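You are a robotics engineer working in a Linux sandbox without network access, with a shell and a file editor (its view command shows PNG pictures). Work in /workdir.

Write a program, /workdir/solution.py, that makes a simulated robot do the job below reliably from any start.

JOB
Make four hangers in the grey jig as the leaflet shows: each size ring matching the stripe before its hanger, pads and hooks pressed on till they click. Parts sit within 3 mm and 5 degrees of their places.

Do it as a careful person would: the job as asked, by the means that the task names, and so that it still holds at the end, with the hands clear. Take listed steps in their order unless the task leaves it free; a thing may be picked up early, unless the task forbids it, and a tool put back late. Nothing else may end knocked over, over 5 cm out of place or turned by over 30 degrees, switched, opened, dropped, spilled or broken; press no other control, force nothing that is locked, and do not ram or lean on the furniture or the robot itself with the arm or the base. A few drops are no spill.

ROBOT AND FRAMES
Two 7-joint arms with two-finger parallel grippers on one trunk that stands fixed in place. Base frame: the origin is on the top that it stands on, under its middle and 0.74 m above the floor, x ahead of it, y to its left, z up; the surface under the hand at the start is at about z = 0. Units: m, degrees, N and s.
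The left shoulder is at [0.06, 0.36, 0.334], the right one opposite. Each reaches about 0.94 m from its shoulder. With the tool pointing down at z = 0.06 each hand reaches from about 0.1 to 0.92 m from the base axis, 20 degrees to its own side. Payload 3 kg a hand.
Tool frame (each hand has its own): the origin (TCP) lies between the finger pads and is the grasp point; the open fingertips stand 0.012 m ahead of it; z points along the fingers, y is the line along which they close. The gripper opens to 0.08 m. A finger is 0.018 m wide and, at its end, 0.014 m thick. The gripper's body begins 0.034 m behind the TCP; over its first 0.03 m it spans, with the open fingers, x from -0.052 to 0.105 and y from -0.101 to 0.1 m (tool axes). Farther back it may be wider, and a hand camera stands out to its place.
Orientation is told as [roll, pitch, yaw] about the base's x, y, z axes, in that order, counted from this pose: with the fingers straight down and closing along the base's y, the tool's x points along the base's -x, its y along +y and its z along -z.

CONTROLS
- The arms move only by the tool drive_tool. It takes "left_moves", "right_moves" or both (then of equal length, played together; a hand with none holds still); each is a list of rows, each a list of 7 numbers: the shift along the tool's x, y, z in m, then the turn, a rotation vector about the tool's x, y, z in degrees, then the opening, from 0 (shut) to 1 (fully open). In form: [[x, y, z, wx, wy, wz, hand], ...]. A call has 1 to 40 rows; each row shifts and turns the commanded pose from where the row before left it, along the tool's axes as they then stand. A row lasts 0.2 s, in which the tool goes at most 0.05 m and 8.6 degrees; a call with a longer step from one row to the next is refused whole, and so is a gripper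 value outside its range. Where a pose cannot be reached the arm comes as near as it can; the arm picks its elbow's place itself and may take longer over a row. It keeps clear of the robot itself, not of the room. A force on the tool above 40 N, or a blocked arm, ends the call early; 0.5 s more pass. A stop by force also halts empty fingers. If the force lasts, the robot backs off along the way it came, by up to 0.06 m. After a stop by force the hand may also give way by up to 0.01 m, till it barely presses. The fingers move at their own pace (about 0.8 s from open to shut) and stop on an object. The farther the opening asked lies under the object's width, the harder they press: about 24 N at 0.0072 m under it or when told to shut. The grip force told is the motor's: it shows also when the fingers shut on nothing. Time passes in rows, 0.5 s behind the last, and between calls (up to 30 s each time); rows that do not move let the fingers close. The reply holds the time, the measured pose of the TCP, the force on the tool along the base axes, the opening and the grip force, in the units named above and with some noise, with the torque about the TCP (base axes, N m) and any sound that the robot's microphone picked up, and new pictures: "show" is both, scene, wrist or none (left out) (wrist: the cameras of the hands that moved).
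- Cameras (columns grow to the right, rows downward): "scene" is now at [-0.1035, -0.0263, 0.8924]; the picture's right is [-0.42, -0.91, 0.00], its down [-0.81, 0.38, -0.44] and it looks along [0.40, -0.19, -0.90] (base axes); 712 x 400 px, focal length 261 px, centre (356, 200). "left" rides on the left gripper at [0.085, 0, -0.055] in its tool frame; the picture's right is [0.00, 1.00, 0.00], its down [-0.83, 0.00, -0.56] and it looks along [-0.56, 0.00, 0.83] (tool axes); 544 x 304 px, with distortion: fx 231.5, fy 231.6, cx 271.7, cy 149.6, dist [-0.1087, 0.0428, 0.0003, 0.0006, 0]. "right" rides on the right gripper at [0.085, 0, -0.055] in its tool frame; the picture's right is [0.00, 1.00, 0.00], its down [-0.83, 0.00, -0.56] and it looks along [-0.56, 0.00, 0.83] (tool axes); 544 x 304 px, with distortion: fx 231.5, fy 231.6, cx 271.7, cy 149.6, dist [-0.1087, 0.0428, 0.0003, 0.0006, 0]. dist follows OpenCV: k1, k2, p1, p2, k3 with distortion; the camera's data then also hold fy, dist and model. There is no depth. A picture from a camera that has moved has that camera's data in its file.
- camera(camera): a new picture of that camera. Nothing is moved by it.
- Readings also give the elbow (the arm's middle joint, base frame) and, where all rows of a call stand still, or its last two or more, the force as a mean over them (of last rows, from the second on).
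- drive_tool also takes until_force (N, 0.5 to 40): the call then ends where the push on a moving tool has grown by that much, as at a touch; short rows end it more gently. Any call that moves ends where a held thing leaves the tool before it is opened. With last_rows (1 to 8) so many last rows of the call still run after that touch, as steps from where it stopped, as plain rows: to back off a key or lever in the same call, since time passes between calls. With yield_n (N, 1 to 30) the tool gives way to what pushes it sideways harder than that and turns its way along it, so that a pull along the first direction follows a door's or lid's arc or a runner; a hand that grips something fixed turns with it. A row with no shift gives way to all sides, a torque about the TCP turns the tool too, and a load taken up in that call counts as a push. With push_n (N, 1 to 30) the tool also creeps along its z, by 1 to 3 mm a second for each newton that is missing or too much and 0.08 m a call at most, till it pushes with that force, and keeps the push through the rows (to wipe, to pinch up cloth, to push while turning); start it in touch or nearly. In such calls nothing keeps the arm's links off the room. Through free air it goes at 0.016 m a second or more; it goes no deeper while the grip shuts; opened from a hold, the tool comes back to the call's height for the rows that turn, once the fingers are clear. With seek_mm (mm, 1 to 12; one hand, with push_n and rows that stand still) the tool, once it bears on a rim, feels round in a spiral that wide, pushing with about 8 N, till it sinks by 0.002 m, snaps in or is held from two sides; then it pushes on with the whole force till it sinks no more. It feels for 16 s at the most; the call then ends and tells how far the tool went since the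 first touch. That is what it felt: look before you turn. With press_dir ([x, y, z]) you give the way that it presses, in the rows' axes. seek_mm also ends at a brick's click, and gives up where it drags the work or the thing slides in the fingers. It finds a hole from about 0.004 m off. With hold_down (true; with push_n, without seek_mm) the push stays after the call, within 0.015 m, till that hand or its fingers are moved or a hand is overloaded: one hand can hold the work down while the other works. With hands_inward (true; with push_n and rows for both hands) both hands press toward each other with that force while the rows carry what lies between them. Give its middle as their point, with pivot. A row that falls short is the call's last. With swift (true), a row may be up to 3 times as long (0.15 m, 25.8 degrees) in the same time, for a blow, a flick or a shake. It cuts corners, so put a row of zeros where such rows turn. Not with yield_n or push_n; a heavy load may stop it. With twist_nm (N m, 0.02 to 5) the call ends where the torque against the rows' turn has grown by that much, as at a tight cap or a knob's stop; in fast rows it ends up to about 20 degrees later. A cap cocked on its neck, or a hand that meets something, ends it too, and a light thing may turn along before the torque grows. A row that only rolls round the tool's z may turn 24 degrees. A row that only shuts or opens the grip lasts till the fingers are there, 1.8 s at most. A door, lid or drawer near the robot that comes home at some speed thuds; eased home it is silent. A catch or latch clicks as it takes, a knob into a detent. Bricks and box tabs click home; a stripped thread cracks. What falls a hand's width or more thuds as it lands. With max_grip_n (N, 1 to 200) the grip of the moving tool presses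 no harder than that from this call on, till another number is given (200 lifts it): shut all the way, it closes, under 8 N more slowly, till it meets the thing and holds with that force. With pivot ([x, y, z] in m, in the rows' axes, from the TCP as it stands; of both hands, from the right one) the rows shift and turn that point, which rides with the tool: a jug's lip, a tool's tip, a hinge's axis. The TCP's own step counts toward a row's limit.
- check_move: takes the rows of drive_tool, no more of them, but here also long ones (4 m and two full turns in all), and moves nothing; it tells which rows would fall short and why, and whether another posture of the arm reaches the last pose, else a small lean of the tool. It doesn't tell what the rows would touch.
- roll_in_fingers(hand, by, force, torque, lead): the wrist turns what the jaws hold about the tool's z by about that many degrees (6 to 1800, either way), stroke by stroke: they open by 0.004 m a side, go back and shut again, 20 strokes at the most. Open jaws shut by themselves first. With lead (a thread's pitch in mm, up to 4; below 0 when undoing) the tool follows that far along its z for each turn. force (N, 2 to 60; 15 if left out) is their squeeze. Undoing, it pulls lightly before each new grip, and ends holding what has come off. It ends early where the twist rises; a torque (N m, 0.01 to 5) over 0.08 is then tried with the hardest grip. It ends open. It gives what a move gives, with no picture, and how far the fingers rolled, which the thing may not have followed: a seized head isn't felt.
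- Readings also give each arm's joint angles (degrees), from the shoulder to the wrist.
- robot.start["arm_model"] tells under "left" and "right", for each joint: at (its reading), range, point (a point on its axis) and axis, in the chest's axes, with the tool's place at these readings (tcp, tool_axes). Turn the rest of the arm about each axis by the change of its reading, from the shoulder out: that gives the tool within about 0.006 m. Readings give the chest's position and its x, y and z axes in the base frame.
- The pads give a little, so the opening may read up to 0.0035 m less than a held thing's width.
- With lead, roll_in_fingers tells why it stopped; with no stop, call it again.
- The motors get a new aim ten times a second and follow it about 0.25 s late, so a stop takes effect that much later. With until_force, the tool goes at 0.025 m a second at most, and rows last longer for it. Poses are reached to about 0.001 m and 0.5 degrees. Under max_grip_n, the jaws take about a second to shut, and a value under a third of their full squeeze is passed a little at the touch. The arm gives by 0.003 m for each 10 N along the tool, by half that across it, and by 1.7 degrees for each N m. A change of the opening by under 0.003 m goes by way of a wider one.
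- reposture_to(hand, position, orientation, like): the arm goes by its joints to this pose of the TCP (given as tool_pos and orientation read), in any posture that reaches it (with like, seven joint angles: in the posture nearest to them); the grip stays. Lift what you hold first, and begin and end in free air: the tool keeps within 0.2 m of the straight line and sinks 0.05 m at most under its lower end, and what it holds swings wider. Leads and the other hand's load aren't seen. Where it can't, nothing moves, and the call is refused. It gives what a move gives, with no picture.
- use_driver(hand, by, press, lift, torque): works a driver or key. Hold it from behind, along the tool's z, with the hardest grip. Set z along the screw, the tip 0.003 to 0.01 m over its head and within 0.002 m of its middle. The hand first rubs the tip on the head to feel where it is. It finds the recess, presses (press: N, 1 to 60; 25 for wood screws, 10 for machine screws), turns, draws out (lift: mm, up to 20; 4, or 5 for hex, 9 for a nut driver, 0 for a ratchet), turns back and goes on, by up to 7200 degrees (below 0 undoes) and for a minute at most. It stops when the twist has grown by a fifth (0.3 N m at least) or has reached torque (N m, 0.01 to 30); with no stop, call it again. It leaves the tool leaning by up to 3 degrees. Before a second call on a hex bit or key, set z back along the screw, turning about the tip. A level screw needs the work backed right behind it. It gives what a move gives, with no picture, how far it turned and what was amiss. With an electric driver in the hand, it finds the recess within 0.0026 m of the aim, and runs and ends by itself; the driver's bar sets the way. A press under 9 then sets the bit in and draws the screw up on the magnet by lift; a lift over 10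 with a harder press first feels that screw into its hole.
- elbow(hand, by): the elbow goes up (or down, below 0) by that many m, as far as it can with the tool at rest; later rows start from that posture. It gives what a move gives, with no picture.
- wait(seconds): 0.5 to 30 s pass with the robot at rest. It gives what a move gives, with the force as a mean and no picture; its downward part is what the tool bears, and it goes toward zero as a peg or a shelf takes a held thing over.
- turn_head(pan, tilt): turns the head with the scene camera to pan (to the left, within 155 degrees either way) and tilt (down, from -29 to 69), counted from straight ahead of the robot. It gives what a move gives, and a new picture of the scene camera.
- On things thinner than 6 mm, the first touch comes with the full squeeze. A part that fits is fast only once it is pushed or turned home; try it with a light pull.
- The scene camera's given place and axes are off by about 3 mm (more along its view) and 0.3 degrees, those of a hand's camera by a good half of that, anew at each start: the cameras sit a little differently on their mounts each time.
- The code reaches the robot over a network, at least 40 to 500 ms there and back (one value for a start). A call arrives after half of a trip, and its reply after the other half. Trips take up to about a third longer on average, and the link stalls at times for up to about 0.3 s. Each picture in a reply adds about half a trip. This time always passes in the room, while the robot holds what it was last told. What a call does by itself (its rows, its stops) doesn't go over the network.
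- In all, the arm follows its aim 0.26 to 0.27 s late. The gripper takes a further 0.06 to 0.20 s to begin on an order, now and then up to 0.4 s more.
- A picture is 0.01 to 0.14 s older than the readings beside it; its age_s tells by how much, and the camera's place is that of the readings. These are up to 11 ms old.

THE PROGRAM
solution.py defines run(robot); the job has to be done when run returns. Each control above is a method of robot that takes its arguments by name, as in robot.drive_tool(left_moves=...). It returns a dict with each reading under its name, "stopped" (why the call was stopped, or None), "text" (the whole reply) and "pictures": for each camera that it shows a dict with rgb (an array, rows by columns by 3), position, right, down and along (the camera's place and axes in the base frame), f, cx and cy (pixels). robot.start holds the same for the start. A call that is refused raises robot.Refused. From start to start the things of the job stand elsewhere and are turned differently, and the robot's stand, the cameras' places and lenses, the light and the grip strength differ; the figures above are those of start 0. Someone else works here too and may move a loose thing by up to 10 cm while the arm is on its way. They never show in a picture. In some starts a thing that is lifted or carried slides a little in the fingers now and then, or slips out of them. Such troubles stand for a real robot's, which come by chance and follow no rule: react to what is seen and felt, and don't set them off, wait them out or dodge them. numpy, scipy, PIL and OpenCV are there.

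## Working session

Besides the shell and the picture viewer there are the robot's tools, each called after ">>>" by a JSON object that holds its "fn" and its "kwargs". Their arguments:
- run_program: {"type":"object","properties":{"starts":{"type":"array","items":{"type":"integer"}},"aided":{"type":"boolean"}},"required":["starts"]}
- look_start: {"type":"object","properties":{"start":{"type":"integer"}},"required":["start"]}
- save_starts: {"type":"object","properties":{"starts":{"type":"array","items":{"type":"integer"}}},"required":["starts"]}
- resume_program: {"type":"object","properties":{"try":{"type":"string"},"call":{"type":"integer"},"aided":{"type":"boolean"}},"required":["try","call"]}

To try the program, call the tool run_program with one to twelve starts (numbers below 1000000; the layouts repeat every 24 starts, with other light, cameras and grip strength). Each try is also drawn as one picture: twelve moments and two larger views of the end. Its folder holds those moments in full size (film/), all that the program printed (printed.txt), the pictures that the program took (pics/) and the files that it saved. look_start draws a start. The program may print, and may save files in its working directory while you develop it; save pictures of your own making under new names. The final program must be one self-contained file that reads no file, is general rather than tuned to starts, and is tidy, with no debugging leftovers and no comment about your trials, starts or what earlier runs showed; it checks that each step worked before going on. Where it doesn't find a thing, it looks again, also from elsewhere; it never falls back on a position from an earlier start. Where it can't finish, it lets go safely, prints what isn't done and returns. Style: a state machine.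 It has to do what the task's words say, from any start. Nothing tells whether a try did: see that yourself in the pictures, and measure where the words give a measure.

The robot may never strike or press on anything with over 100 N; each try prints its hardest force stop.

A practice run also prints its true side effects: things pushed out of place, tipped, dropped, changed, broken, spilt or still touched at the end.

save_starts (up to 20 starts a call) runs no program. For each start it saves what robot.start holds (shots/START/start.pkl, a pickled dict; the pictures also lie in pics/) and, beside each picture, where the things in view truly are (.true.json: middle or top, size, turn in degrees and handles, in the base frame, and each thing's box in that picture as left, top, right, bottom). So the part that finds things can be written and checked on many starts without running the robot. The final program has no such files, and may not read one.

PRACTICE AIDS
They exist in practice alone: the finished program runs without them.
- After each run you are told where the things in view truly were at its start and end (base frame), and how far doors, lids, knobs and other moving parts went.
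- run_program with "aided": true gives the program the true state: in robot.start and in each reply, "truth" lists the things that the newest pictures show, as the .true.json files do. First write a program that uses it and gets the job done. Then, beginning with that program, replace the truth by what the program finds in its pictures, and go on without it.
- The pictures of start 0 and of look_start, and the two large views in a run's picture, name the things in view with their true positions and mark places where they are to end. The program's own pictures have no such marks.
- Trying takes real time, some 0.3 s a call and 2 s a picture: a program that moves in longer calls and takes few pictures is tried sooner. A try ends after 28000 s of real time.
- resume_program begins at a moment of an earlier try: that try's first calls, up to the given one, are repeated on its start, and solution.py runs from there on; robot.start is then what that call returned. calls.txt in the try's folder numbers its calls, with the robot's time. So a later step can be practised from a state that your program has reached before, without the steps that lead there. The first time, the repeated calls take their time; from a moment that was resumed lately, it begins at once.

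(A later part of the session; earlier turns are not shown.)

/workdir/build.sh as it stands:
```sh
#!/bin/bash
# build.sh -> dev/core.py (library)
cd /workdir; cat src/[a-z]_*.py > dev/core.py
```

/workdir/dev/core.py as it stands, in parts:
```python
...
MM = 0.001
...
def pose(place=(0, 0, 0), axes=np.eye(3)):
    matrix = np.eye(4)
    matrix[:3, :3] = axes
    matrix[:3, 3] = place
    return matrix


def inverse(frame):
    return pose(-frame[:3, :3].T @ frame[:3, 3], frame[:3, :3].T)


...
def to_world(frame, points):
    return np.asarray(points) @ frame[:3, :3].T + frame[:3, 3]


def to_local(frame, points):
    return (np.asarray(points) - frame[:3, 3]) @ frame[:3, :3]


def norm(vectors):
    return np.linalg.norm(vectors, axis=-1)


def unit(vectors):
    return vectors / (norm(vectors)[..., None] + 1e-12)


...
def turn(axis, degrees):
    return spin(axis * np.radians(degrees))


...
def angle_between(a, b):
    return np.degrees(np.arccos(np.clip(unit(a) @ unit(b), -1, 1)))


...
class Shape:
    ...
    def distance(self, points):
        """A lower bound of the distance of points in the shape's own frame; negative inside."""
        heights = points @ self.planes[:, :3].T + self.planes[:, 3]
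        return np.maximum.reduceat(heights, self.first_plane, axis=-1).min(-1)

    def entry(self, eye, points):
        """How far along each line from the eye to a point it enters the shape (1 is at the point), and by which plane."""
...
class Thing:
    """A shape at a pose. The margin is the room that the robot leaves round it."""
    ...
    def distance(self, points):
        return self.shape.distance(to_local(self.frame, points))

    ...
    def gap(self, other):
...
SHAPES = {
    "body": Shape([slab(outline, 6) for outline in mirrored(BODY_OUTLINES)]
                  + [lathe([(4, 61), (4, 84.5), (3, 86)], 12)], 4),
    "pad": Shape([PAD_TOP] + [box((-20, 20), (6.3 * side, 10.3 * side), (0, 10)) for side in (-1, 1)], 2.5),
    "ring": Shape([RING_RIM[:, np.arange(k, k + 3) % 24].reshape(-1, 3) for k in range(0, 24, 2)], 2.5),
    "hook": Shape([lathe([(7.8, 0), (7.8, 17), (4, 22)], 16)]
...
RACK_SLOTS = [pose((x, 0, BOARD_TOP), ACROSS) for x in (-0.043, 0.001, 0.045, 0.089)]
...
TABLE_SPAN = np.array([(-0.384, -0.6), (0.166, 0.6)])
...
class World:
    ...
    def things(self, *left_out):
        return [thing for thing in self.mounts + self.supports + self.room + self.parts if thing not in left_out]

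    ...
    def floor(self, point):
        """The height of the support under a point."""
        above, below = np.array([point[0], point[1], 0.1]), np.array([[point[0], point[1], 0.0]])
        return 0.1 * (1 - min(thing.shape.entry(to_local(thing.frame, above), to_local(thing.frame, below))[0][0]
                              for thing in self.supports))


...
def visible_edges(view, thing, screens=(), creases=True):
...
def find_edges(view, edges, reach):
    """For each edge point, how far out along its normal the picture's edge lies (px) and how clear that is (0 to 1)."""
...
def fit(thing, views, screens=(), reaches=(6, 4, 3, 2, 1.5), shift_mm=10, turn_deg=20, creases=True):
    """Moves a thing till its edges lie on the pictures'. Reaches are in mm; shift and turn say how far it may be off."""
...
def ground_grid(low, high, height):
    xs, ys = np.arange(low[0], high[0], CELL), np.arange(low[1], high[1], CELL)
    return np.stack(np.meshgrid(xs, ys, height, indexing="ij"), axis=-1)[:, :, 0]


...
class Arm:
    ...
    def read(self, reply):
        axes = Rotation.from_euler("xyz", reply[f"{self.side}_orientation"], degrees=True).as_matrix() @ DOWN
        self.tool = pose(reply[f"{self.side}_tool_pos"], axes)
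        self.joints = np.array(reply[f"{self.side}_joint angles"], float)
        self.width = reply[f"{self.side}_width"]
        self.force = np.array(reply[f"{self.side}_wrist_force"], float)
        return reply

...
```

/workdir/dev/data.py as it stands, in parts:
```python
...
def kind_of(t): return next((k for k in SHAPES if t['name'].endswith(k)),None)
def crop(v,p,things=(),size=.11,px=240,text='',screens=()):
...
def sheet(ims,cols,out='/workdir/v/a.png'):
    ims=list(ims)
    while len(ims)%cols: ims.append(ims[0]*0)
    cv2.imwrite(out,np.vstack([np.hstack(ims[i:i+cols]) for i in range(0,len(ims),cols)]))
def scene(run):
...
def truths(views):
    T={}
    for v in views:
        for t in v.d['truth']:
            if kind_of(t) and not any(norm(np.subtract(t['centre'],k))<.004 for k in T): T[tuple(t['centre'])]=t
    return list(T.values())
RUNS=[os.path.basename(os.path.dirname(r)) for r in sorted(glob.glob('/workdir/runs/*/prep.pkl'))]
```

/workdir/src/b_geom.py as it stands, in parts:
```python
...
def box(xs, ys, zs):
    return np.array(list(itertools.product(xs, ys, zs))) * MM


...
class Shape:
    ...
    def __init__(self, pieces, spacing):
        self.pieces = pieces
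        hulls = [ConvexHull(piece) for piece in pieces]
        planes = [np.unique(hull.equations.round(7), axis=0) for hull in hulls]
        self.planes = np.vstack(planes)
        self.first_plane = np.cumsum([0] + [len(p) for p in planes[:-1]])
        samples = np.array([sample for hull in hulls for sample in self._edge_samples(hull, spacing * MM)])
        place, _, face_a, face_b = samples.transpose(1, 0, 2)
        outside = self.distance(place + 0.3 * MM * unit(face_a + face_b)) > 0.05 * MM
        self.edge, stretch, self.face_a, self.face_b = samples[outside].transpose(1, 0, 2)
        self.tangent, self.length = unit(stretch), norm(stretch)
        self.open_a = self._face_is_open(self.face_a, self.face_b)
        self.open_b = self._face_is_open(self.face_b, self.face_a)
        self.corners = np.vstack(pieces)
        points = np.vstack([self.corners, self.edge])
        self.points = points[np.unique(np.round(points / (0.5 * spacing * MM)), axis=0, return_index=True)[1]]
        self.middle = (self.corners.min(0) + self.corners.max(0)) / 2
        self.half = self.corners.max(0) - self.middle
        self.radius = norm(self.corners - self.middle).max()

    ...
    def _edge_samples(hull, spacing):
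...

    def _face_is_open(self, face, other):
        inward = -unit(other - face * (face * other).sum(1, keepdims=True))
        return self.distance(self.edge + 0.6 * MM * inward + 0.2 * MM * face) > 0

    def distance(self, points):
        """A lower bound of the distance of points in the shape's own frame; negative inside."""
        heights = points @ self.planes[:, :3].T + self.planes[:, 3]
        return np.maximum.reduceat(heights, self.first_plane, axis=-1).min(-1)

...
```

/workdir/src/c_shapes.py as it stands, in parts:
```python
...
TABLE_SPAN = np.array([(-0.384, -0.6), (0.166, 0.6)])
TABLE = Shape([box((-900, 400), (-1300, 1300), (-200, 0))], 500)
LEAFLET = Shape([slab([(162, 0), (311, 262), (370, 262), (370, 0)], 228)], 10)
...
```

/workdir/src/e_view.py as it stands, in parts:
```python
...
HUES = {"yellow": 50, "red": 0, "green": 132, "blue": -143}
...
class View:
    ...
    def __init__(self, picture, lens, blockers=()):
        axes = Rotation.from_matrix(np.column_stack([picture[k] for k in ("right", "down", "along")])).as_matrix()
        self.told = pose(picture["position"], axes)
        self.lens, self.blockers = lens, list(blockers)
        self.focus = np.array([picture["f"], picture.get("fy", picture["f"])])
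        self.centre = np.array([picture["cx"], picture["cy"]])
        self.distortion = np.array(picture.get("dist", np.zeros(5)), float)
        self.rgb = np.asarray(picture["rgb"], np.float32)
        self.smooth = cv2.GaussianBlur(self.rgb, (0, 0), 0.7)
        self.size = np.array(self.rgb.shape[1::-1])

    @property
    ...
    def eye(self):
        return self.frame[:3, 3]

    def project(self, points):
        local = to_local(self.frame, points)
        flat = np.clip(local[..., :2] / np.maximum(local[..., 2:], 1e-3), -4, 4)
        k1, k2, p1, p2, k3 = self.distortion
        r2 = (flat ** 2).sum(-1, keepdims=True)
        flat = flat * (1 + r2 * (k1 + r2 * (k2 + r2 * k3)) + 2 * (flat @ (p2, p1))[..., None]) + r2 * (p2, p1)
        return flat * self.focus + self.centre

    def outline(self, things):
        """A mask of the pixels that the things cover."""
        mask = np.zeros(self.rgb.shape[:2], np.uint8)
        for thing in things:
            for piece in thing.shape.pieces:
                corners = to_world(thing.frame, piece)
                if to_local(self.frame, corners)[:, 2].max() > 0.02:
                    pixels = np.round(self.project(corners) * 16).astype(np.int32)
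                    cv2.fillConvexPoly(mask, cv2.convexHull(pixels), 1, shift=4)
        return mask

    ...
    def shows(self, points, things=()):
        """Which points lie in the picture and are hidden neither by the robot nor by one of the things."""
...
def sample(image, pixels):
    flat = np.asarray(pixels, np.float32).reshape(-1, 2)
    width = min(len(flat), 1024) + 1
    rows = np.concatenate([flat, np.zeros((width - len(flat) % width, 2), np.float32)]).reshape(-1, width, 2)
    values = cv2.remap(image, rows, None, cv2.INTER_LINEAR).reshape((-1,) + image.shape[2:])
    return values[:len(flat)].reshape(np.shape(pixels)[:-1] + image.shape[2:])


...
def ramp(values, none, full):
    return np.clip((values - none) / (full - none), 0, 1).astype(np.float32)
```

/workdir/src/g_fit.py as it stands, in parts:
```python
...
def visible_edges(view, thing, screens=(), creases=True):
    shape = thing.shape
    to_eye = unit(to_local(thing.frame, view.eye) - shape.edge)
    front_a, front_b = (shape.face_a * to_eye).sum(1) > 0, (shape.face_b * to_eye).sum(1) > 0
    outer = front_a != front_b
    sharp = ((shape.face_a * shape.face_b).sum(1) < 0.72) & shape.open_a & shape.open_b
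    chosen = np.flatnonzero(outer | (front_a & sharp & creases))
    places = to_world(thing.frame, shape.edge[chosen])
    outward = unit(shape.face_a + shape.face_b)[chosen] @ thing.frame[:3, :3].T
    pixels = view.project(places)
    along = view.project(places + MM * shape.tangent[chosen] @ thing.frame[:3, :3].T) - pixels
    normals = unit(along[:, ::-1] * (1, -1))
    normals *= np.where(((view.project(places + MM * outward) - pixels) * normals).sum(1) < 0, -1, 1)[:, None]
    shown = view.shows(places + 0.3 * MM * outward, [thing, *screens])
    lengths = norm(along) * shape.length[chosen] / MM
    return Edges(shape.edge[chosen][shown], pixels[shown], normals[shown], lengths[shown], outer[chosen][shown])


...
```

View /workdir/v/a.png

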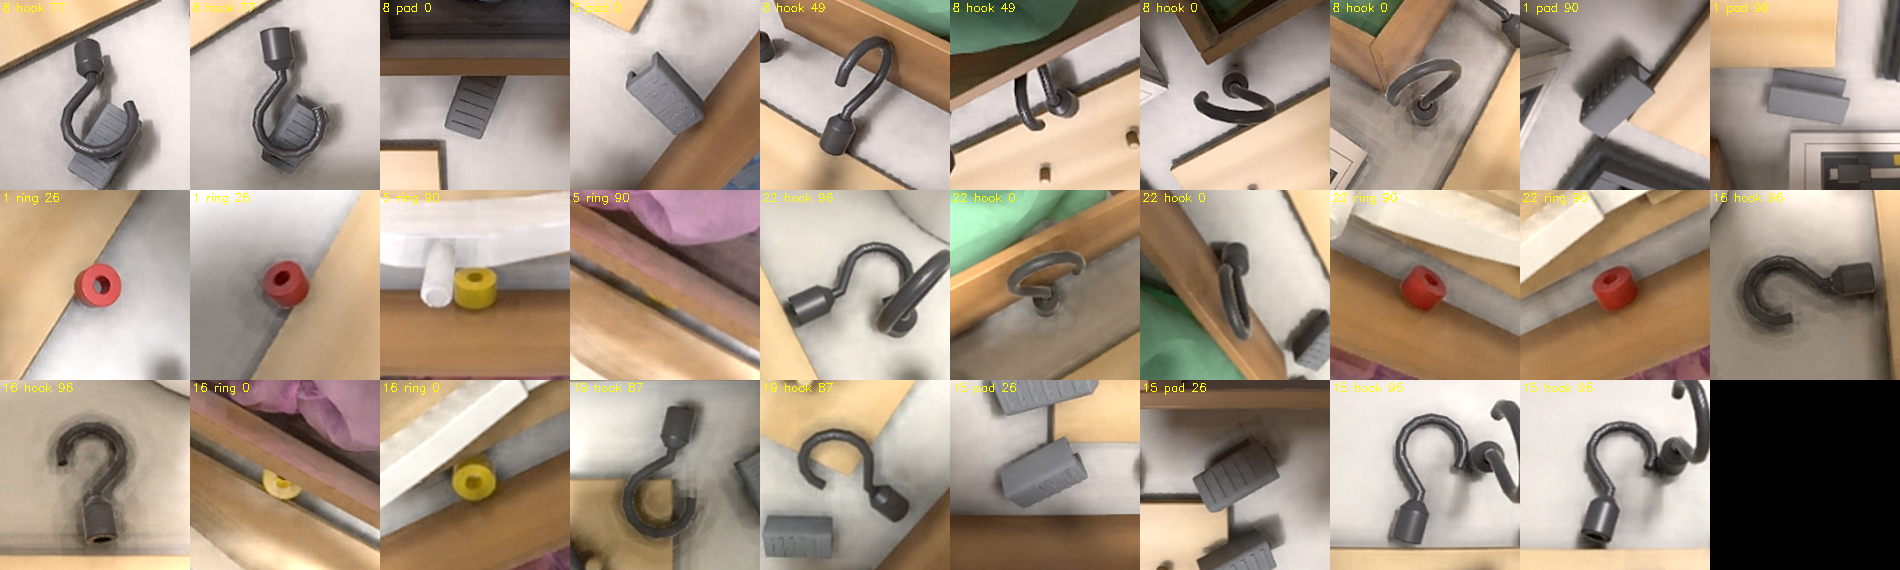

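```bash
cd /workdir && cat > src/i_parts.py <<'E'
# --------------------------------------------------------------------------------------------- finding the parts

KIT = {("body", ""): 4, ("pad", ""): 8, ("hook", ""): 4, **{("ring", colour): 1 for colour in HUES}}
SURE = 0.55

# The point by which a part shows on a map of the table, and its usual ways to rest: turns about its x and y, and weight.
ANCHORS = {"body": (0, 0, 0.035), "pad": (0, 0, 0.009), "ring": (0, 0, 0.006), "hook": (0, 0, 0.011)}
RESTS = {"body": [(0, 0, 2), (90, 0, 2), (-90, 0, 2), (45, 0, 1), (-45, 0, 1), (135, 0, 0.3), (-135, 0, 0.3)],
         "pad": [(0, 0, 6), (0, 20, 1), (20, 0, 1), (90, 0, 1), (0, 90, 1)],
         "ring": [(0, 0, 2), (30, 0, 2), (60, 0, 1), (90, 0, 2)],
         "hook": [(0, 0, 5)] + [(side * tilt, 0, weight) for side in (-1, 1)
                                for tilt, weight in ((96, 4), (85, 2), (73, 1.5), (60, 1.5), (47, 1.5), (33, 1))]}


def cue(view, kind, colour=""):
    """An image that is higher on such a part than round it."""
    name = colour or ("white" if kind == "body" else "dark")
    if name not in view.cues:
        if colour:
            along, across = np.moveaxis(view.chroma @ turn(Z, HUES[colour])[:2, :2], -1, 0)
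            image = 0.7 * np.maximum(along - 1.5 * abs(across), 0)
        else:
            red, _, blue = np.moveaxis(np.log(view.smooth + 8), -1, 0)
            image = blue - 0.5 * norm(view.chroma) if name == "white" else -red - 0.8 * np.maximum(norm(view.chroma), 0.2)
        view.cues[name] = np.where(view.free, image, np.nan).astype(np.float32)
    return view.cues[name]


@lru_cache(maxsize=None)
def outlines(kind, count=40):
    """For directions all round a part, evenly spaced points of its outline with their outward normals."""
    shape = SHAPES[kind]
    heights, angles = np.linspace(-0.995, 0.995, 200), np.arange(200) * np.pi * (3 - np.sqrt(5))
    radii = np.sqrt(1 - heights ** 2)
    directions = np.column_stack([radii * np.cos(angles), radii * np.sin(angles), heights])
    tables = []
    for direction in directions:
        rim = (shape.face_a @ direction > 0) != (shape.face_b @ direction > 0)
        across = np.cross(shape.tangent[rim], direction)
        normals = unit(across) * np.sign((across * (shape.face_a + shape.face_b)[rim]).sum(1))[:, None]
        outside = np.isinf(shape.entry(10 * direction, shape.edge[rim] + 0.5 * MM * normals)[0])
        run = np.cumsum(norm(across) * shape.length[rim] * outside)
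        chosen = np.searchsorted(run, (np.arange(count) + 0.5) / count * run[-1])
        tables.append((shape.edge[rim][chosen], normals[chosen]))
    return directions, np.array(tables, np.float32)


def outline_scores(kind, colour, frames, views, gap):
    """For many poses near one place, how clearly the cue falls across the part's outline in each view."""
    directions, tables = outlines(kind)
    middle = (frames[:, :3, :3] @ SHAPES[kind].middle + frames[:, :3, 3]).mean(0)
    scores = []
    for view in views:
        table = tables[(unit(view.eye - middle) @ frames[:, :3, :3] @ directions.T).argmax(1)]
        reach = np.float32(max(gap, 1.2 * norm(view.eye - middle) / view.focus[0]))
        points = np.concatenate([table[:, 0] - reach * table[:, 1], table[:, 0] + reach * table[:, 1]], axis=1)
        seen = (inverse(view.frame) @ frames).astype(np.float32)
        pixels = view.pixels(*np.moveaxis(seen[:, :3, :3] @ points.transpose(0, 2, 1) + seen[:, :3, 3:], 1, 0))
        inner, outer = np.split(sample(cue(view, kind, colour), pixels), 2, axis=1)
        scores.append(np.nan_to_num((inner - outer) / (abs(inner - outer) + 0.12)).mean(1))
    return np.array(scores)


def scatter(frames, pivot, shift, turn_deg, random):
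    """Shifts and turns frames at random about a point of their own."""
    moved = frames.copy()
    turns = Rotation.from_rotvec(random.normal(size=(len(frames), 3)) * np.radians(turn_deg)).as_matrix()
    moved[:, :3, :3] = turns @ frames[:, :3, :3]
    moved[:, :3, 3] += (frames - moved)[:, :3, :3] @ pivot + random.normal(size=(len(frames), 3)) * shift
    return moved


def likely_poses(kind, colour, place, views, floor):
    """A random search, from coarse to fine, for the poses near a place whose outline fits the pictures best."""
    random, shape = np.random.default_rng(0), SHAPES[kind]
    count = {"body": 6000, "pad": 500, "ring": 300, "hook": 2500}[kind]
    rests = np.array(RESTS[kind], float)
    angles = rests[random.choice(len(rests), count, p=rests[:, 2] / rests[:, 2].sum())]
    angles[:, 2] = random.uniform(0, 360, count)
    frames = np.tile(np.eye(4), (count, 1, 1))
    frames[:, :3, :3] = Rotation.from_euler("xyz", angles, degrees=True).as_matrix()
    frames[:, :3, 3] = place - frames[:, :3, :3] @ ANCHORS[kind]
    frames[:, 2, 3] = floor - (frames[:, 2, :3] @ shape.corners.T).min(1)
    spread = 0.012 if kind == "body" else 0.003
    frames = scatter(frames, shape.middle, spread * np.array([1, 1, 0.5]), 0, random)
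    scores = outline_scores(kind, colour, frames, views, 0.005 if kind == "body" else 0.0028).mean(0)
    for keep, size in ((24, 2.5), (16, 2), (12, 1.5), (8, 1.1), (6, 0.8), (5, 0.5)):
        parents = frames[np.argsort(-scores)[:keep]]
        brood = scatter(np.repeat(parents, 25, 0), shape.middle, 0.7 * size * MM,
                        np.degrees(size * MM / min(shape.radius, 0.05)), random)
        brood[::25] = parents
        scores = outline_scores(kind, colour, brood, views, size * MM).mean(0).reshape(keep, 25)
        frames, scores = brood.reshape(keep, 25, 4, 4)[np.arange(keep), scores.argmax(1)], scores.max(1)
        if scores.max() < 0.25:
            return []
    return frames[np.argsort(-scores)[:3]]


def certainty(part, views, screens):
    """How well (0 to 1) the pictures show the outline of such a part at its pose."""
    found, total = 0.0, 10.0
    for view in views:
        edges = visible_edges(view, part, screens, creases=False)
        if len(edges.points):
            offsets, clear = find_edges(view, edges, 2)
            inner, outer = (sample(cue(view, part.kind, part.colour), edges.pixels + side * edges.normals)
                            for side in (-1.5, 1.5))
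            found += edges.lengths @ (clear * np.exp(-(offsets / 1.3) ** 2) * ramp(np.nan_to_num(inner - outer), -0.04, 0.12))
            total += edges.lengths.sum()
    return found / total


def best_views(place, views, screens, count=4):
    """The nearest views, from different sides, that show a place."""
    marks = place + 0.01 * np.vstack([X, -X, Y, -Y, Z, 0 * Z])
    merits = {view: view.shows(marks, screens).mean() ** 2 / norm(view.eye - place) for view in views}
    chosen = []
    while len(chosen) < count and merits and max(merits.values()) > 0.8:
        best = max(merits, key=merits.get)
        chosen.append(best)
        merits = {view: merit * (0.6 + 0.4 * ramp(angle_between(view.eye - place, best.eye - place), 0, 30))
                  for view, merit in merits.items() if view is not best}
    return chosen


def identify(kinds, place, views, world, *left_out):
    """The part that the pictures show at a place, with its certainty."""
    screens = world.screens(place, *left_out)
    views = best_views(place, views, screens)
    best = (0, None)
    for kind, colour in kinds if len(views) > 1 else ():
        for frame in likely_poses(kind, colour, place, views[:3], world.floor(place)):
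            part = Thing(kind, SHAPES[kind], frame, colour=colour)
            fit(part, views, screens, reaches=(3, 2, 1.5, 1))
            best = max(best, (certainty(part, views, screens), part), key=lambda pair: pair[0])
    return best


def spots(kind, colour, views, world, wanted):
    """Places where two views agree that something of a part's colour stands out, the clearest first."""
    kernel = cv2.getStructuringElement(cv2.MORPH_ELLIPSE, (13, 13))
    grids = np.array([to_world(world.jig.frame, ground_grid(*TABLE_SPAN, z)) for z in (0.007, 0.013, 0.019, 0.027)])
    votes = []
    for grid in grids:
        maps = []
        for view in views:
            image = sample(cue(view, kind, colour) + 10, view.project(grid))
            unseen = ~(image > 1)
            raised = cv2.morphologyEx(np.where(unseen, np.float32(20), image), cv2.MORPH_TOPHAT, kernel)
            maps.append(np.where(unseen, np.nan, raised / (raised + 0.3)))
        second = np.sort(np.nan_to_num(maps), axis=0)[-2]
        mean = np.nansum(maps, 0) / np.maximum(np.isfinite(maps).sum(0), 1)
        votes.append(cv2.GaussianBlur(np.sqrt(second * mean), (0, 0), 1.4))
    vote, level = np.max(votes, 0), np.argmax(votes, 0)
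    i, j = np.nonzero((vote == cv2.dilate(vote, np.ones((7, 7), np.uint8))) & (vote > 0.25))
    order = np.argsort(-vote[i, j])
    return [place for place in grids[level[i, j], i, j][order] if wanted(place)]


E
python - <<'E'
s=open('/workdir/src/e_view.py').read()
a=s.index("    def project"); b=s.index("    def outline")
s=s[:a]+'''    def project(self, points):
        return self.pixels(*np.moveaxis(to_local(self.frame, points), -1, 0))

    def pixels(self, right, down, along):
        along = np.maximum(along, 1e-3)
        x, y = np.clip(right / along, -4, 4), np.clip(down / along, -4, 4)
        k1, k2, p1, p2, k3 = self.distortion
        r2 = x * x + y * y
        stretch = 1 + r2 * (k1 + r2 * (k2 + r2 * k3)) + 2 * (p2 * x + p1 * y)
        return np.stack([(x * stretch + p2 * r2) * self.focus[0] + self.centre[0],
                         (y * stretch + p1 * r2) * self.focus[1] + self.centre[1]], axis=-1)

'''+s[b:]
s=s.replace('''np.array([picture["f"], picture.get("fy", picture["f"])])''','''float(picture["f"]), float(picture.get("fy", picture["f"]))''').replace('''np.array([picture["cx"], picture["cy"]])''','''float(picture["cx"]), float(picture["cy"])''').replace('''np.array(picture.get("dist", np.zeros(5)), float)''','''[float(value) for value in picture.get("dist", np.zeros(5))]''').replace("        self.size = np.array(self.rgb.shape[1::-1])\n","        self.cues = {}\n")
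open('/workdir/src/e_view.py','w').write(s)
E
./build.sh; cd dev; cat > t7.py <<'E'
from data import *
import sys
ims=[]
for run in RUNS[int(sys.argv[1]):int(sys.argv[2])]:
    w,sv,cl=scene(run); T=truths(sv); t0=time.time(); rack=w.boards[0]; out=[]
    for f in RACK_SLOTS: w.parts.append(Thing('body',SHAPES['body'],rack.frame@f))
    for b in w.parts:
        sc=w.screens(b.middle,b); vs=best_views(b.middle+.03*Z,sv,sc); fit(b,vs,sc,shift_mm=3,turn_deg=2); out.append((certainty(b,vs,sc),b))
    ns=0; rej=[]
    for kinds in [[('ring',c)] for c in HUES]+[[('pad',''),('hook','')]]:
        S=spots(*kinds[0],sv,w,lambda p:min(t.distance(p*(1,1,0)+(0,0,.005)) for t in w.mounts+[w.jig])>0.002)
        for p in S:
            if any(q.distance(p)<.002 for q in w.parts): continue
            ns+=1; c,part=identify(kinds,p,sv,w)
            if c>.4 and all(q.gap(part)>-.003 for q in w.parts): w.parts.append(part); out.append((c,part))
            elif c: rej.append(round(float(c),2))
    print(run,'spots',ns,'t',round(time.time()-t0),'rej',sorted(rej)[-4:])
    line=[]
    for t in T:
        m=[(c,p) for c,p in out if p.kind==kind_of(t) and norm(p.middle-t['centre'])<.012]
        if not m: print('  MISS',t['name'],t['centre'],t['tilt']); ims+=[crop(v,t['centre'],w.parts,px=150,text='miss') for v in best_views(np.array(t['centre']),sv,w.screens(np.array(t['centre'])))[:3]]; continue
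        c,p=m[0]; out.remove(m[0]); e=norm(p.middle-t['centre'])*1000; dt=angle_between(p.frame[:3,2],Z)-t['tilt']
        if p.kind=='ring': dt=min(abs(dt),abs(180-angle_between(p.frame[:3,2],Z)-t['tilt']))
        line.append(f"{p.kind[0]}{c:.2f}/{e:.1f}/{dt:.0f}")
    print('  ',' '.join(sorted(line)))
    for c,p in out: print('  FALSE',p.kind,p.middle,round(c,2)); ims+=[crop(v,p.middle,[p],px=150,text='false') for v in best_views(p.middle,sv,[])[:2]]
if ims: sheet(ims[:48],12)
E
python t7.py 0 4
```

```text
012_start8 spots 199 t 23 rej [0.39, 0.39, 0.4, 0.43]
  MISS yellow size ring [0.253, 0.343, 0.014] 0
  MISS green size ring [0.185, -0.067, 0.006] 0
  MISS blue size ring [0.175, 0.059, 0.006] 0
  MISS grey shoulder pad [0.472, -0.526, 0.009] 0
  MISS black swivel hook [0.465, -0.373, 0.033] 49
  MISS grey shoulder pad [0.243, -0.49, 0.017] 0
  MISS black swivel hook [0.471, -0.296, 0.035] 0
   b0.52/0.2/0 b0.53/0.7/0 b0.60/0.8/1 b0.76/2.7/0 h0.50/1.7/-1 p0.47/0.5/5 p0.52/1.0/3 p0.55/0.7/8 p0.61/0.2/1 r0.41/1.0/2
  FALSE hook [ 0.431 -0.446  0.043] 0.7
  FALSE pad [-0.052  0.208  0.012] 0.53
  FALSE pad [-0.052 -0.109  0.013] 0.45
  FALSE pad [0.392 0.546 0.011] 0.47
  FALSE pad [0.451 0.144 0.014] 0.45
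  FALSE pad [ 0.215 -0.673  0.002] 0.5
  FALSE pad [ 0.368 -0.663  0.02 ] 0.54
013_start0 spots 212 t 23 rej [0.39, 0.39, 0.39, 0.39]
  MISS yellow size ring [0.199, 0.141, 0.006] 0
  MISS red size ring [0.167, 0.002, 0.006] 0
  MISS green size ring [0.211, 0.271, 0.01] 27
  MISS blue size ring [0.25, 0.04, 0.014] 0
  MISS grey shoulder pad [0.164, -0.444, 0.009] 0
  MISS grey shoulder pad [0.356, -0.498, 0.017] 0
   b0.50/0.8/0 b0.51/0.9/0 b0.53/1.0/0 b0.77/0.8/1 h0.60/1.3/0 h0.64/0.8/1 h0.65/1.3/1 p0.44/2.9/9 p0.47/1.6/20 p0.49/0.8/4 p0.51/1.3/7 p0.52/0.4/13 p0.57/0.7/3
  FALSE ring [ 0.228 -0.767  0.01 ] 0.48
  FALSE pad [-0.053  0.107  0.012] 0.44
  FALSE pad [ 0.366 -0.766  0.013] 0.51
013_start1 spots 196 t 19 rej [0.38, 0.38, 0.38, 0.38]
  MISS green size ring [0.152, 0.143, 0.006] 0
  MISS blue size ring [0.296, 0.604, 0.006] 0
  MISS grey shoulder pad [0.453, -0.253, 0.014] 14
  MISS grey shoulder pad [0.455, -0.039, 0.011] 90
  MISS grey shoulder pad [0.438, -0.129, 0.017] 0
  MISS yellow size ring [0.107, 0.507, 0.006] 0
  MISS red size ring [0.211, 0.432, 0.01] 26
   b0.53/0.5/0 b0.55/0.6/0 b0.62/0.5/0 b0.78/2.5/1 h0.60/1.6/1 h0.62/1.5/0 h0.66/1.6/0 p0.45/1.7/21 p0.47/0.9/2 p0.48/0.9/19 p0.48/1.0/4
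  FALSE hook [ 0.149 -0.253  0.034] 0.64
  FALSE pad [0.447 0.545 0.016] 0.5
  FALSE pad [-0.054  0.189  0.011] 0.43
  FALSE hook [0.467 0.468 0.037] 0.41
013_start15 spots 217 t 23 rej [0.39, 0.4, 0.46, 0.47]
  MISS red size ring [0.218, 0.378, 0.014] 0
  MISS green size ring [0.328, 0.634, 0.006] 0
  MISS blue size ring [0.236, 0.319, 0.014] 0
  MISS grey shoulder pad [0.405, -0.31, 0.016] 19
  MISS grey shoulder pad [0.457, -0.309, 0.012] 26
  MISS yellow size ring [0.22, 0.465, 0.014] 0
   b0.50/0.6/0 b0.50/1.2/0 b0.57/1.6/0 b0.74/0.3/1 h0.56/1.6/1 h0.66/1.2/1 h0.68/2.0/1 p0.43/1.1/0 p0.48/1.0/7 p0.54/0.5/2 p0.57/0.2/2
  FALSE hook [ 0.171 -0.171  0.033] 0.64
  FALSE pad [ 0.366 -0.211  0.017] 0.48
  FALSE pad [0.432 0.566 0.012] 0.58
  FALSE pad [-0.051  0.094  0.014] 0.46/workdir/dev/core.py:817: RuntimeWarning: invalid value encountered in subtract
  moved[:, :3, 3] += (frames - moved)[:, :3, :3] @ pivot + random.normal(size=(len(frames), 3)) * shift
/workdir/dev/core.py:52: RuntimeWarning: invalid value encountered in divide
  return vectors / (norm(vectors)[..., None] + 1e-12)
/workdir/dev/core.py:804: RuntimeWarning: invalid value encountered in multiply
  points = np.concatenate([table[:, 0] - reach * table[:, 1], table[:, 0] + reach * table[:, 1]], axis=1)
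/workdir/dev/core.py:805: RuntimeWarning: invalid value encountered in matmul
  seen = (inverse(view.frame) @ frames).astype(np.float32)
/workdir/dev/core.py:806: RuntimeWarning: invalid value encountered in matmul
  pixels = view.pixels(*np.moveaxis(seen[:, :3, :3] @ points.transpose(0, 2, 1) + seen[:, :3, 3:], 1, 0))
/workdir/dev/core.py:806: RuntimeWarning: invalid value encountered in add
  pixels = view.pixels(*np.moveaxis(seen[:, :3, :3] @ points.transpose(0, 2, 1) + seen[:, :3, 3:], 1, 0))
```

```bash
cd /workdir/dev; cat > t8.py <<'E'
from data import *
ims=[]
for run in ['012_start8','013_start1','013_start15']:
    w,sv,cl=scene(run)
    for p,vs in list(cl.items())[1:]:
        p=np.array(p); t=min(truths(vs),key=lambda t:norm(t['centre']-p)); k=kind_of(t); col=t['name'].split()[0] if k=='ring' else ''
        if k=='body' or t['tilt']==0:
            R=turn(Z,t['yaw']); part=Thing(k,SHAPES[k],pose(t['centre']-R@SHAPES[k].middle,R),colour=col); fit(part,vs,w.screens(p))
        else:
            r=[identify([(k,col)],q,vs,w) for q in spots(k,col,vs,w,lambda q:norm(q-p)<.045)]
            c,part=max(r,key=lambda a:a[0],default=(0,None))
            if part is None: print('none',k); continue
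        for v in vs:
            e=visible_edges(v,part,w.screens(p),False); o,c=find_edges(v,e,2)
            ims.append(crop(v,p,[part],text=f"{certainty(part,[v],w.screens(p)):.2f} off{np.median(o):.2f} {np.median(abs(o)):.2f} cl{c.mean():.2f}",px=235,size=2.4*part.shape.radius,screens=w.screens(p)))
sheet(ims[:32],8)
E
python t8.py
```

```text
none hook
none pad
none pad/workdir/dev/core.py:817: RuntimeWarning: invalid value encountered in subtract
  moved[:, :3, 3] += (frames - moved)[:, :3, :3] @ pivot + random.normal(size=(len(frames), 3)) * shift
/workdir/dev/core.py:52: RuntimeWarning: invalid value encountered in divide
  return vectors / (norm(vectors)[..., None] + 1e-12)
/workdir/dev/core.py:804: RuntimeWarning: invalid value encountered in multiply
  points = np.concatenate([table[:, 0] - reach * table[:, 1], table[:, 0] + reach * table[:, 1]], axis=1)
/workdir/dev/core.py:805: RuntimeWarning: invalid value encountered in matmul
  seen = (inverse(view.frame) @ frames).astype(np.float32)
/workdir/dev/core.py:806: RuntimeWarning: invalid value encountered in matmul
  pixels = view.pixels(*np.moveaxis(seen[:, :3, :3] @ points.transpose(0, 2, 1) + seen[:, :3, 3:], 1, 0))
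/workdir/dev/core.py:806: RuntimeWarning: invalid value encountered in add
  pixels = view.pixels(*np.moveaxis(seen[:, :3, :3] @ points.transpose(0, 2, 1) + seen[:, :3, 3:], 1, 0))
```

View /workdir/v/a.png

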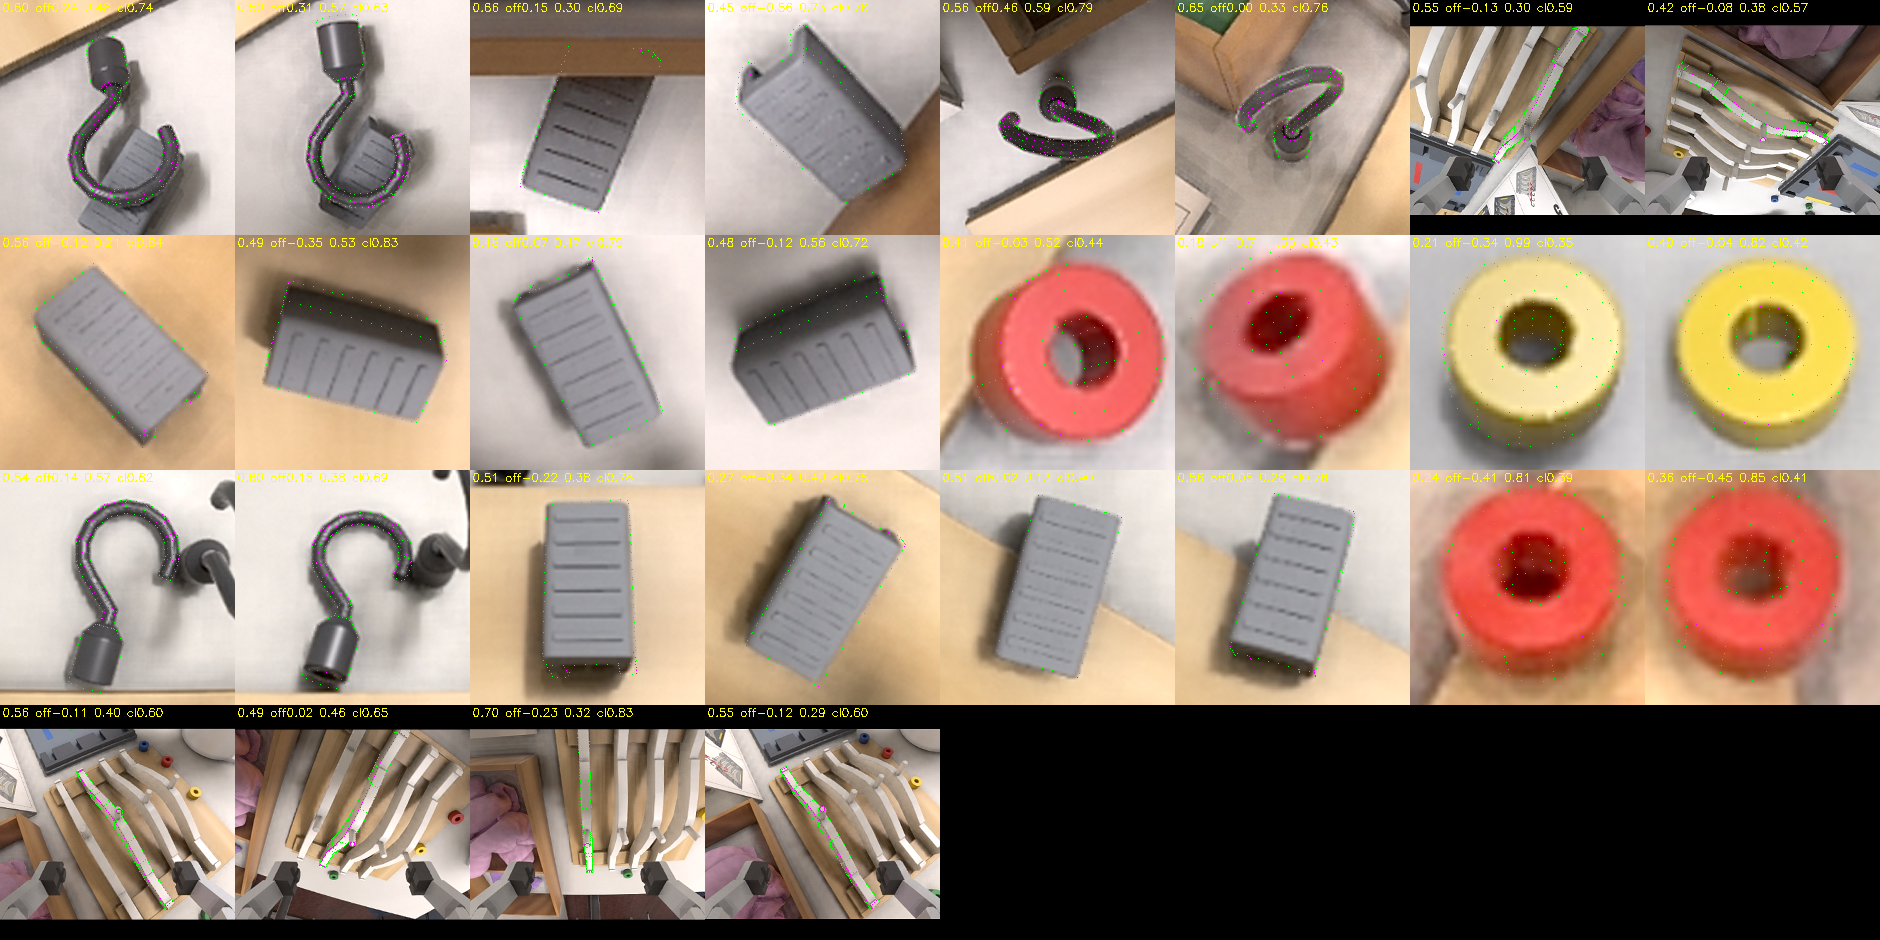

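```bash
cd /workdir && python - <<'E'
s=open('src/b_geom.py').read()
a=s.index("        samples = np.array([sample for"); b=s.index("        self.corners = np.vstack(pieces)")
s=s[:a]+'''        samples = np.array([sample for hull in hulls for sample in self._edge_samples(hull, spacing * MM)])
        self.edge, stretch, self.face_a, self.face_b = self._without_seams(samples).transpose(1, 0, 2)
        self.tangent, self.length = unit(stretch), norm(stretch)
'''+s[b:]
a=s.index("    def _face_is_open"); b=s.index("    def distance(self, points):")
s=s[:a]+'''    def _without_seams(self, samples):
        """Keeps edges between two open faces. Where two pieces meet at an angle, their open faces make one edge."""
        place, _, face_a, face_b = samples.transpose(1, 0, 2)
        open_a, open_b = (self.distance(place - 0.5 * MM * unit(np.cross(np.cross(face, other), face)) + 0.1 * MM * face) > 0
                          for face, other in ((face_a, face_b), (face_b, face_a)))
        halves = samples[open_a != open_b]
        halves[:, 2] = np.where(open_a[:, None], face_a, face_b)[open_a != open_b]
        i, j = np.nonzero(np.triu(norm(halves[:, None, 0] - halves[:, 0]) < 1e-6, 1))
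        joined = np.concatenate([halves[i, :3], halves[j, 2:3]], axis=1)
        return np.vstack([samples[open_a & open_b], joined[norm(joined[:, 2] - joined[:, 3]) > 0.01]])

'''+s[b:]
s=s.replace("points = np.vstack([self.corners, self.edge])","points = np.vstack([self.corners, samples[:, 0]])\n        points = points[self.distance(points) > -0.5 * MM]")
open('src/b_geom.py','w').write(s)
s=open('src/g_fit.py').read()
s=s.replace("((shape.face_a * shape.face_b).sum(1) < 0.72) & shape.open_a & shape.open_b","(shape.face_a * shape.face_b).sum(1) < 0.65")
open('src/g_fit.py','w').write(s)
s=open('src/c_shapes.py').read()
s=s.replace("box((-900, 400), (-1300, 1300), (-200, 0))","box((-900, 900), (-1300, 1300), (-200, 0))")
open('src/c_shapes.py','w').write(s)
E
./build.sh; cd dev; cat > t9.py <<'E'
from data import *
ims=[]
def over(v,things,s=1.75):
    im=cv2.resize((255*(v.rgb[:,:,::-1]/v.rgb.max())**.75).astype(np.uint8),None,fx=s,fy=s,interpolation=cv2.INTER_CUBIC)
    for t in things:
        e=visible_edges(v,t)
        for q in e.pixels: cv2.circle(im,tuple(np.round((q+.5)*s-.5).astype(int).tolist()),1,(0,255,0),-1)
    return im
w,sv,cl=scene('012_start8'); c=[v for vs in cl.values() for v in vs]
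for v in (c[1],c[6],c[8],sv[12]): ims.append(over(v,[t for t in w.things() if t.kind not in('wall','table','clothes')]))
sheet(ims,2)
E
python t9.py
```

```text
(no output)
```

View /workdir/v/a.png

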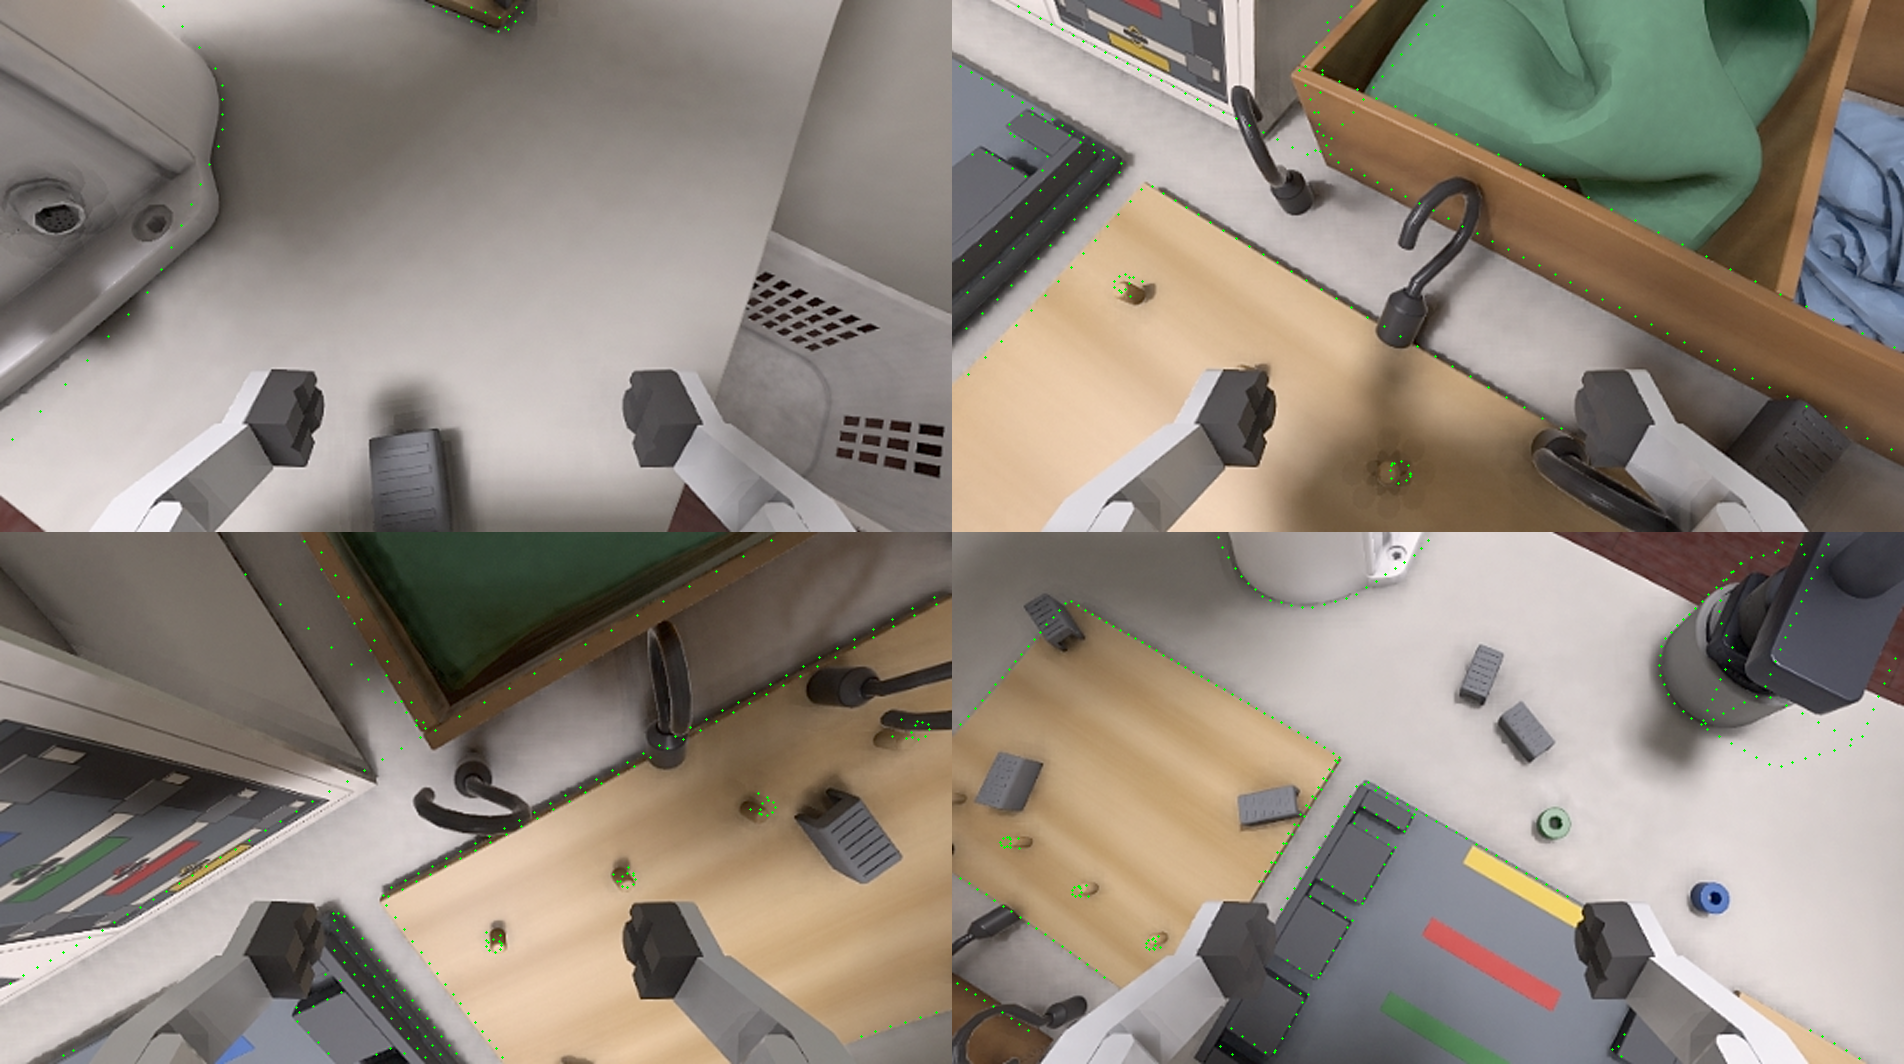

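```bash
cd /workdir/dev; cat > t10.py <<'E'
from data import *
w,sv,cl=scene('012_start8'); c=[v for vs in cl.values() for v in vs]
def tri(obs,x0): 
    r=least_squares(lambda x:np.concatenate([v.project(x)-np.array(p) for v,p in obs]),x0); return r.x,r.fun
x,f=tri([(c[6],np.array((1290-952,75))/1.75),(c[8],np.array((434,748-532))/1.75)],(.5,-.3,.06)); print('box corner',to_local(w.jig.frame,x),f)
acc={k:{} for k in SHAPES}; ims=[]
for run in RUNS:
    w,sv,cl=scene(run); allv=sv+[v for vs in cl.values() for v in vs]
    if run[-2:] in('t5','t9'):
        for v in best_views(np.array([.09,0,.1]),allv,[],4): ims.append(crop(v,np.array([.04,0,.07]),[w.mounts[0]],size=.25,px=300))
    for p,vs in cl.items():
        p=np.array(p); t=min(truths(vs),key=lambda t:norm(t['centre']-p)); k=kind_of(t); col=t['name'].split()[0] if k=='ring' else ''
        if t['tilt']>1 or norm(t['centre']-p)>.002: continue
        R=turn(Z,t['yaw']); part=Thing(k,SHAPES[k],pose(t['centre']-R@SHAPES[k].middle,R),colour=col); sc=w.screens(p)
        if k=='body': sc+=[b for b in [Thing('body',SHAPES['body'],w.boards[0].frame@f) for f in RACK_SLOTS] if norm(b.middle-p)>.02]
        vs=vs+best_views(p,sv,sc,3); fit(part,vs,sc,shift_mm=(3,3,.01),turn_deg=(.01,.01,2))
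        for v in vs:
            e=visible_edges(v,part,sc)
            if not len(e.points): continue
            o,cq=find_edges(v,e,4 if k=='body' else 2); P=to_world(part.frame,e.points)
            sl=np.einsum('nij,nj->ni',v.project(P[:,None]+1e-4*part.frame[:3,:3].T)-e.pixels[:,None],e.normals)/.1
            for q,s,oo,cc in zip(e.points,sl,o,cq):
                m=np.array([1 if k=='hook' else np.sign(q[0]),1,1])
                if k=='body': key=(int(round(abs(q[0])*1000)),int(round(q[2]*1000))); s=np.array([s[0]*m[0],s[1]*np.sign(q[1]),s[2]])
                elif k=='pad': key=(int(abs(q[0])>.0179)*round(abs(q[0])*1000),int(abs(q[1])>.0062)*round(abs(q[1])*1000),round(q[2]*1000) if not .001<q[2]<.0155 else 8); s=s*np.sign(q)**[1,1,0]
                elif k=='ring': key=(round(norm(q[:2])*1000),round(q[2]/.006)*6); s=np.array([s[:2]@unit(q[:2]),0,s[2]])
                else: key=(round(q[0]*100)*10,round(q[2]*100)*10); s=np.array([s[0],s[1]*np.sign(q[1]),s[2]])
                acc[k].setdefault(key,[]).append((*s,oo,cc))
for k in acc:
    print(k,end=': ')
    for key in sorted(acc[k])[::2 if k=='body' else 1]:
        A=np.array(acc[k][key])
        if len(A)<30: continue
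        d=np.zeros(3)
        for i in range(5):
            W=A[:,4]/(1+(A[:,3]-A[:,:3]@d)**2/.5); d=np.linalg.solve((A[:,:3].T*W)@A[:,:3]+np.eye(3)*W.sum()*.01,(A[:,:3].T*W)@A[:,3])
        if abs(d).max()>.45: print(key,d.round(1).tolist(),end='; ')
    print()
sheet(ims,4)
E
python t10.py
```

```text
box corner [ 0.161 -0.237  0.06 ] [ 0.52  -0.058 -0.12   0.402]
body: (1, 86) [0.1, 0.2, 0.8]; (2, 62) [0.0, 0.0, 0.5]; (2, 86) [0.1, 0.1, 0.7]; (4, 84) [-0.4, -0.1, 1.4]; (12, 62) [-0.0, -0.3, 0.6]; (16, 61) [0.2, -0.3, 0.5]; (20, 59) [0.2, -0.3, 0.6]; (35, 53) [0.4, -0.3, 0.9]; (38, 52) [0.4, -0.3, 1.1]; (42, 50) [0.5, -0.2, 1.1]; (45, 49) [0.6, -0.3, 1.3]; (48, 47) [0.6, -0.2, 1.2]; (52, 45) [0.6, -0.2, 1.2]; (55, 44) [0.5, -0.2, 1.1]; (58, 42) [0.5, -0.3, 1.1]; (62, 40) [0.5, -0.2, 1.0]; (66, 13) [0.3, -0.1, 0.8]; (69, 12) [0.3, -0.1, 0.9]; (73, 10) [0.3, -0.1, 0.8]; (76, 33) [2.1, 0.0, 0.8]; (78, 28) [0.4, 0.0, 3.2]; (80, 7) [0.3, -0.2, 0.7]; (84, 6) [0.2, -0.2, 0.6]; (87, 5) [0.2, -0.1, 0.6]; (91, 3) [0.3, -0.2, 0.7]; (95, 2) [0.3, -0.2, 0.8]; (122, 30) [0.5, 0.2, -0.1]; (130, 14) [-0.5, -0.4, 0.0]; 
pad: (0, 6, 0) [-0.0, 1.0, 0.6]; (0, 10, 0) [-0.0, 0.1, 0.9]; (19, 6, 0) [0.0, 0.3, -1.5]; (19, 10, 0) [-0.0, 0.0, 1.1]; (20, 0, 8) [-0.5, 0.0, 0.9]; (20, 6, 8) [0.1, 1.1, -0.0]; (20, 7, 0) [-0.4, -0.0, 1.0]; (20, 9, 0) [-0.3, -0.0, 1.3]; (20, 10, 17) [-0.5, -0.3, -0.3]; 
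ring: (4, 0) [0.5, 0.0, -0.4]; (4, 12) [-0.1, 0.0, 0.7]; (11, 0) [-0.1, 0.0, 0.7]; (11, 12) [-0.1, 0.0, 0.6]; 
hook: (-20, 50) [-0.0, -0.1, -0.6]; (-20, 60) [-0.1, 0.0, -1.0]; (-10, 0) [0.2, -0.1, 1.0]; (-10, 50) [0.1, -0.1, -0.5]; (-10, 60) [0.1, 0.1, -0.7]; (-10, 70) [0.4, 0.2, -0.6]; (0, 0) [0.0, -0.3, 1.1]; (0, 20) [-0.1, -0.3, 0.5]; (0, 30) [-0.2, -0.1, -1.0]; (0, 70) [0.2, 0.2, -0.9]; (10, 0) [-0.4, -0.4, 0.7]; (10, 30) [0.5, -0.1, -0.6]; (10, 50) [-0.2, -0.1, -0.8]; (10, 60) [-0.2, 0.0, -0.8]; (10, 70) [-0.1, 0.1, -1.0]; (20, 40) [0.1, -0.2, -1.1]; (20, 50) [-0.1, -0.0, -1.0]; (20, 60) [-0.0, 0.1, -1.5]; 
```

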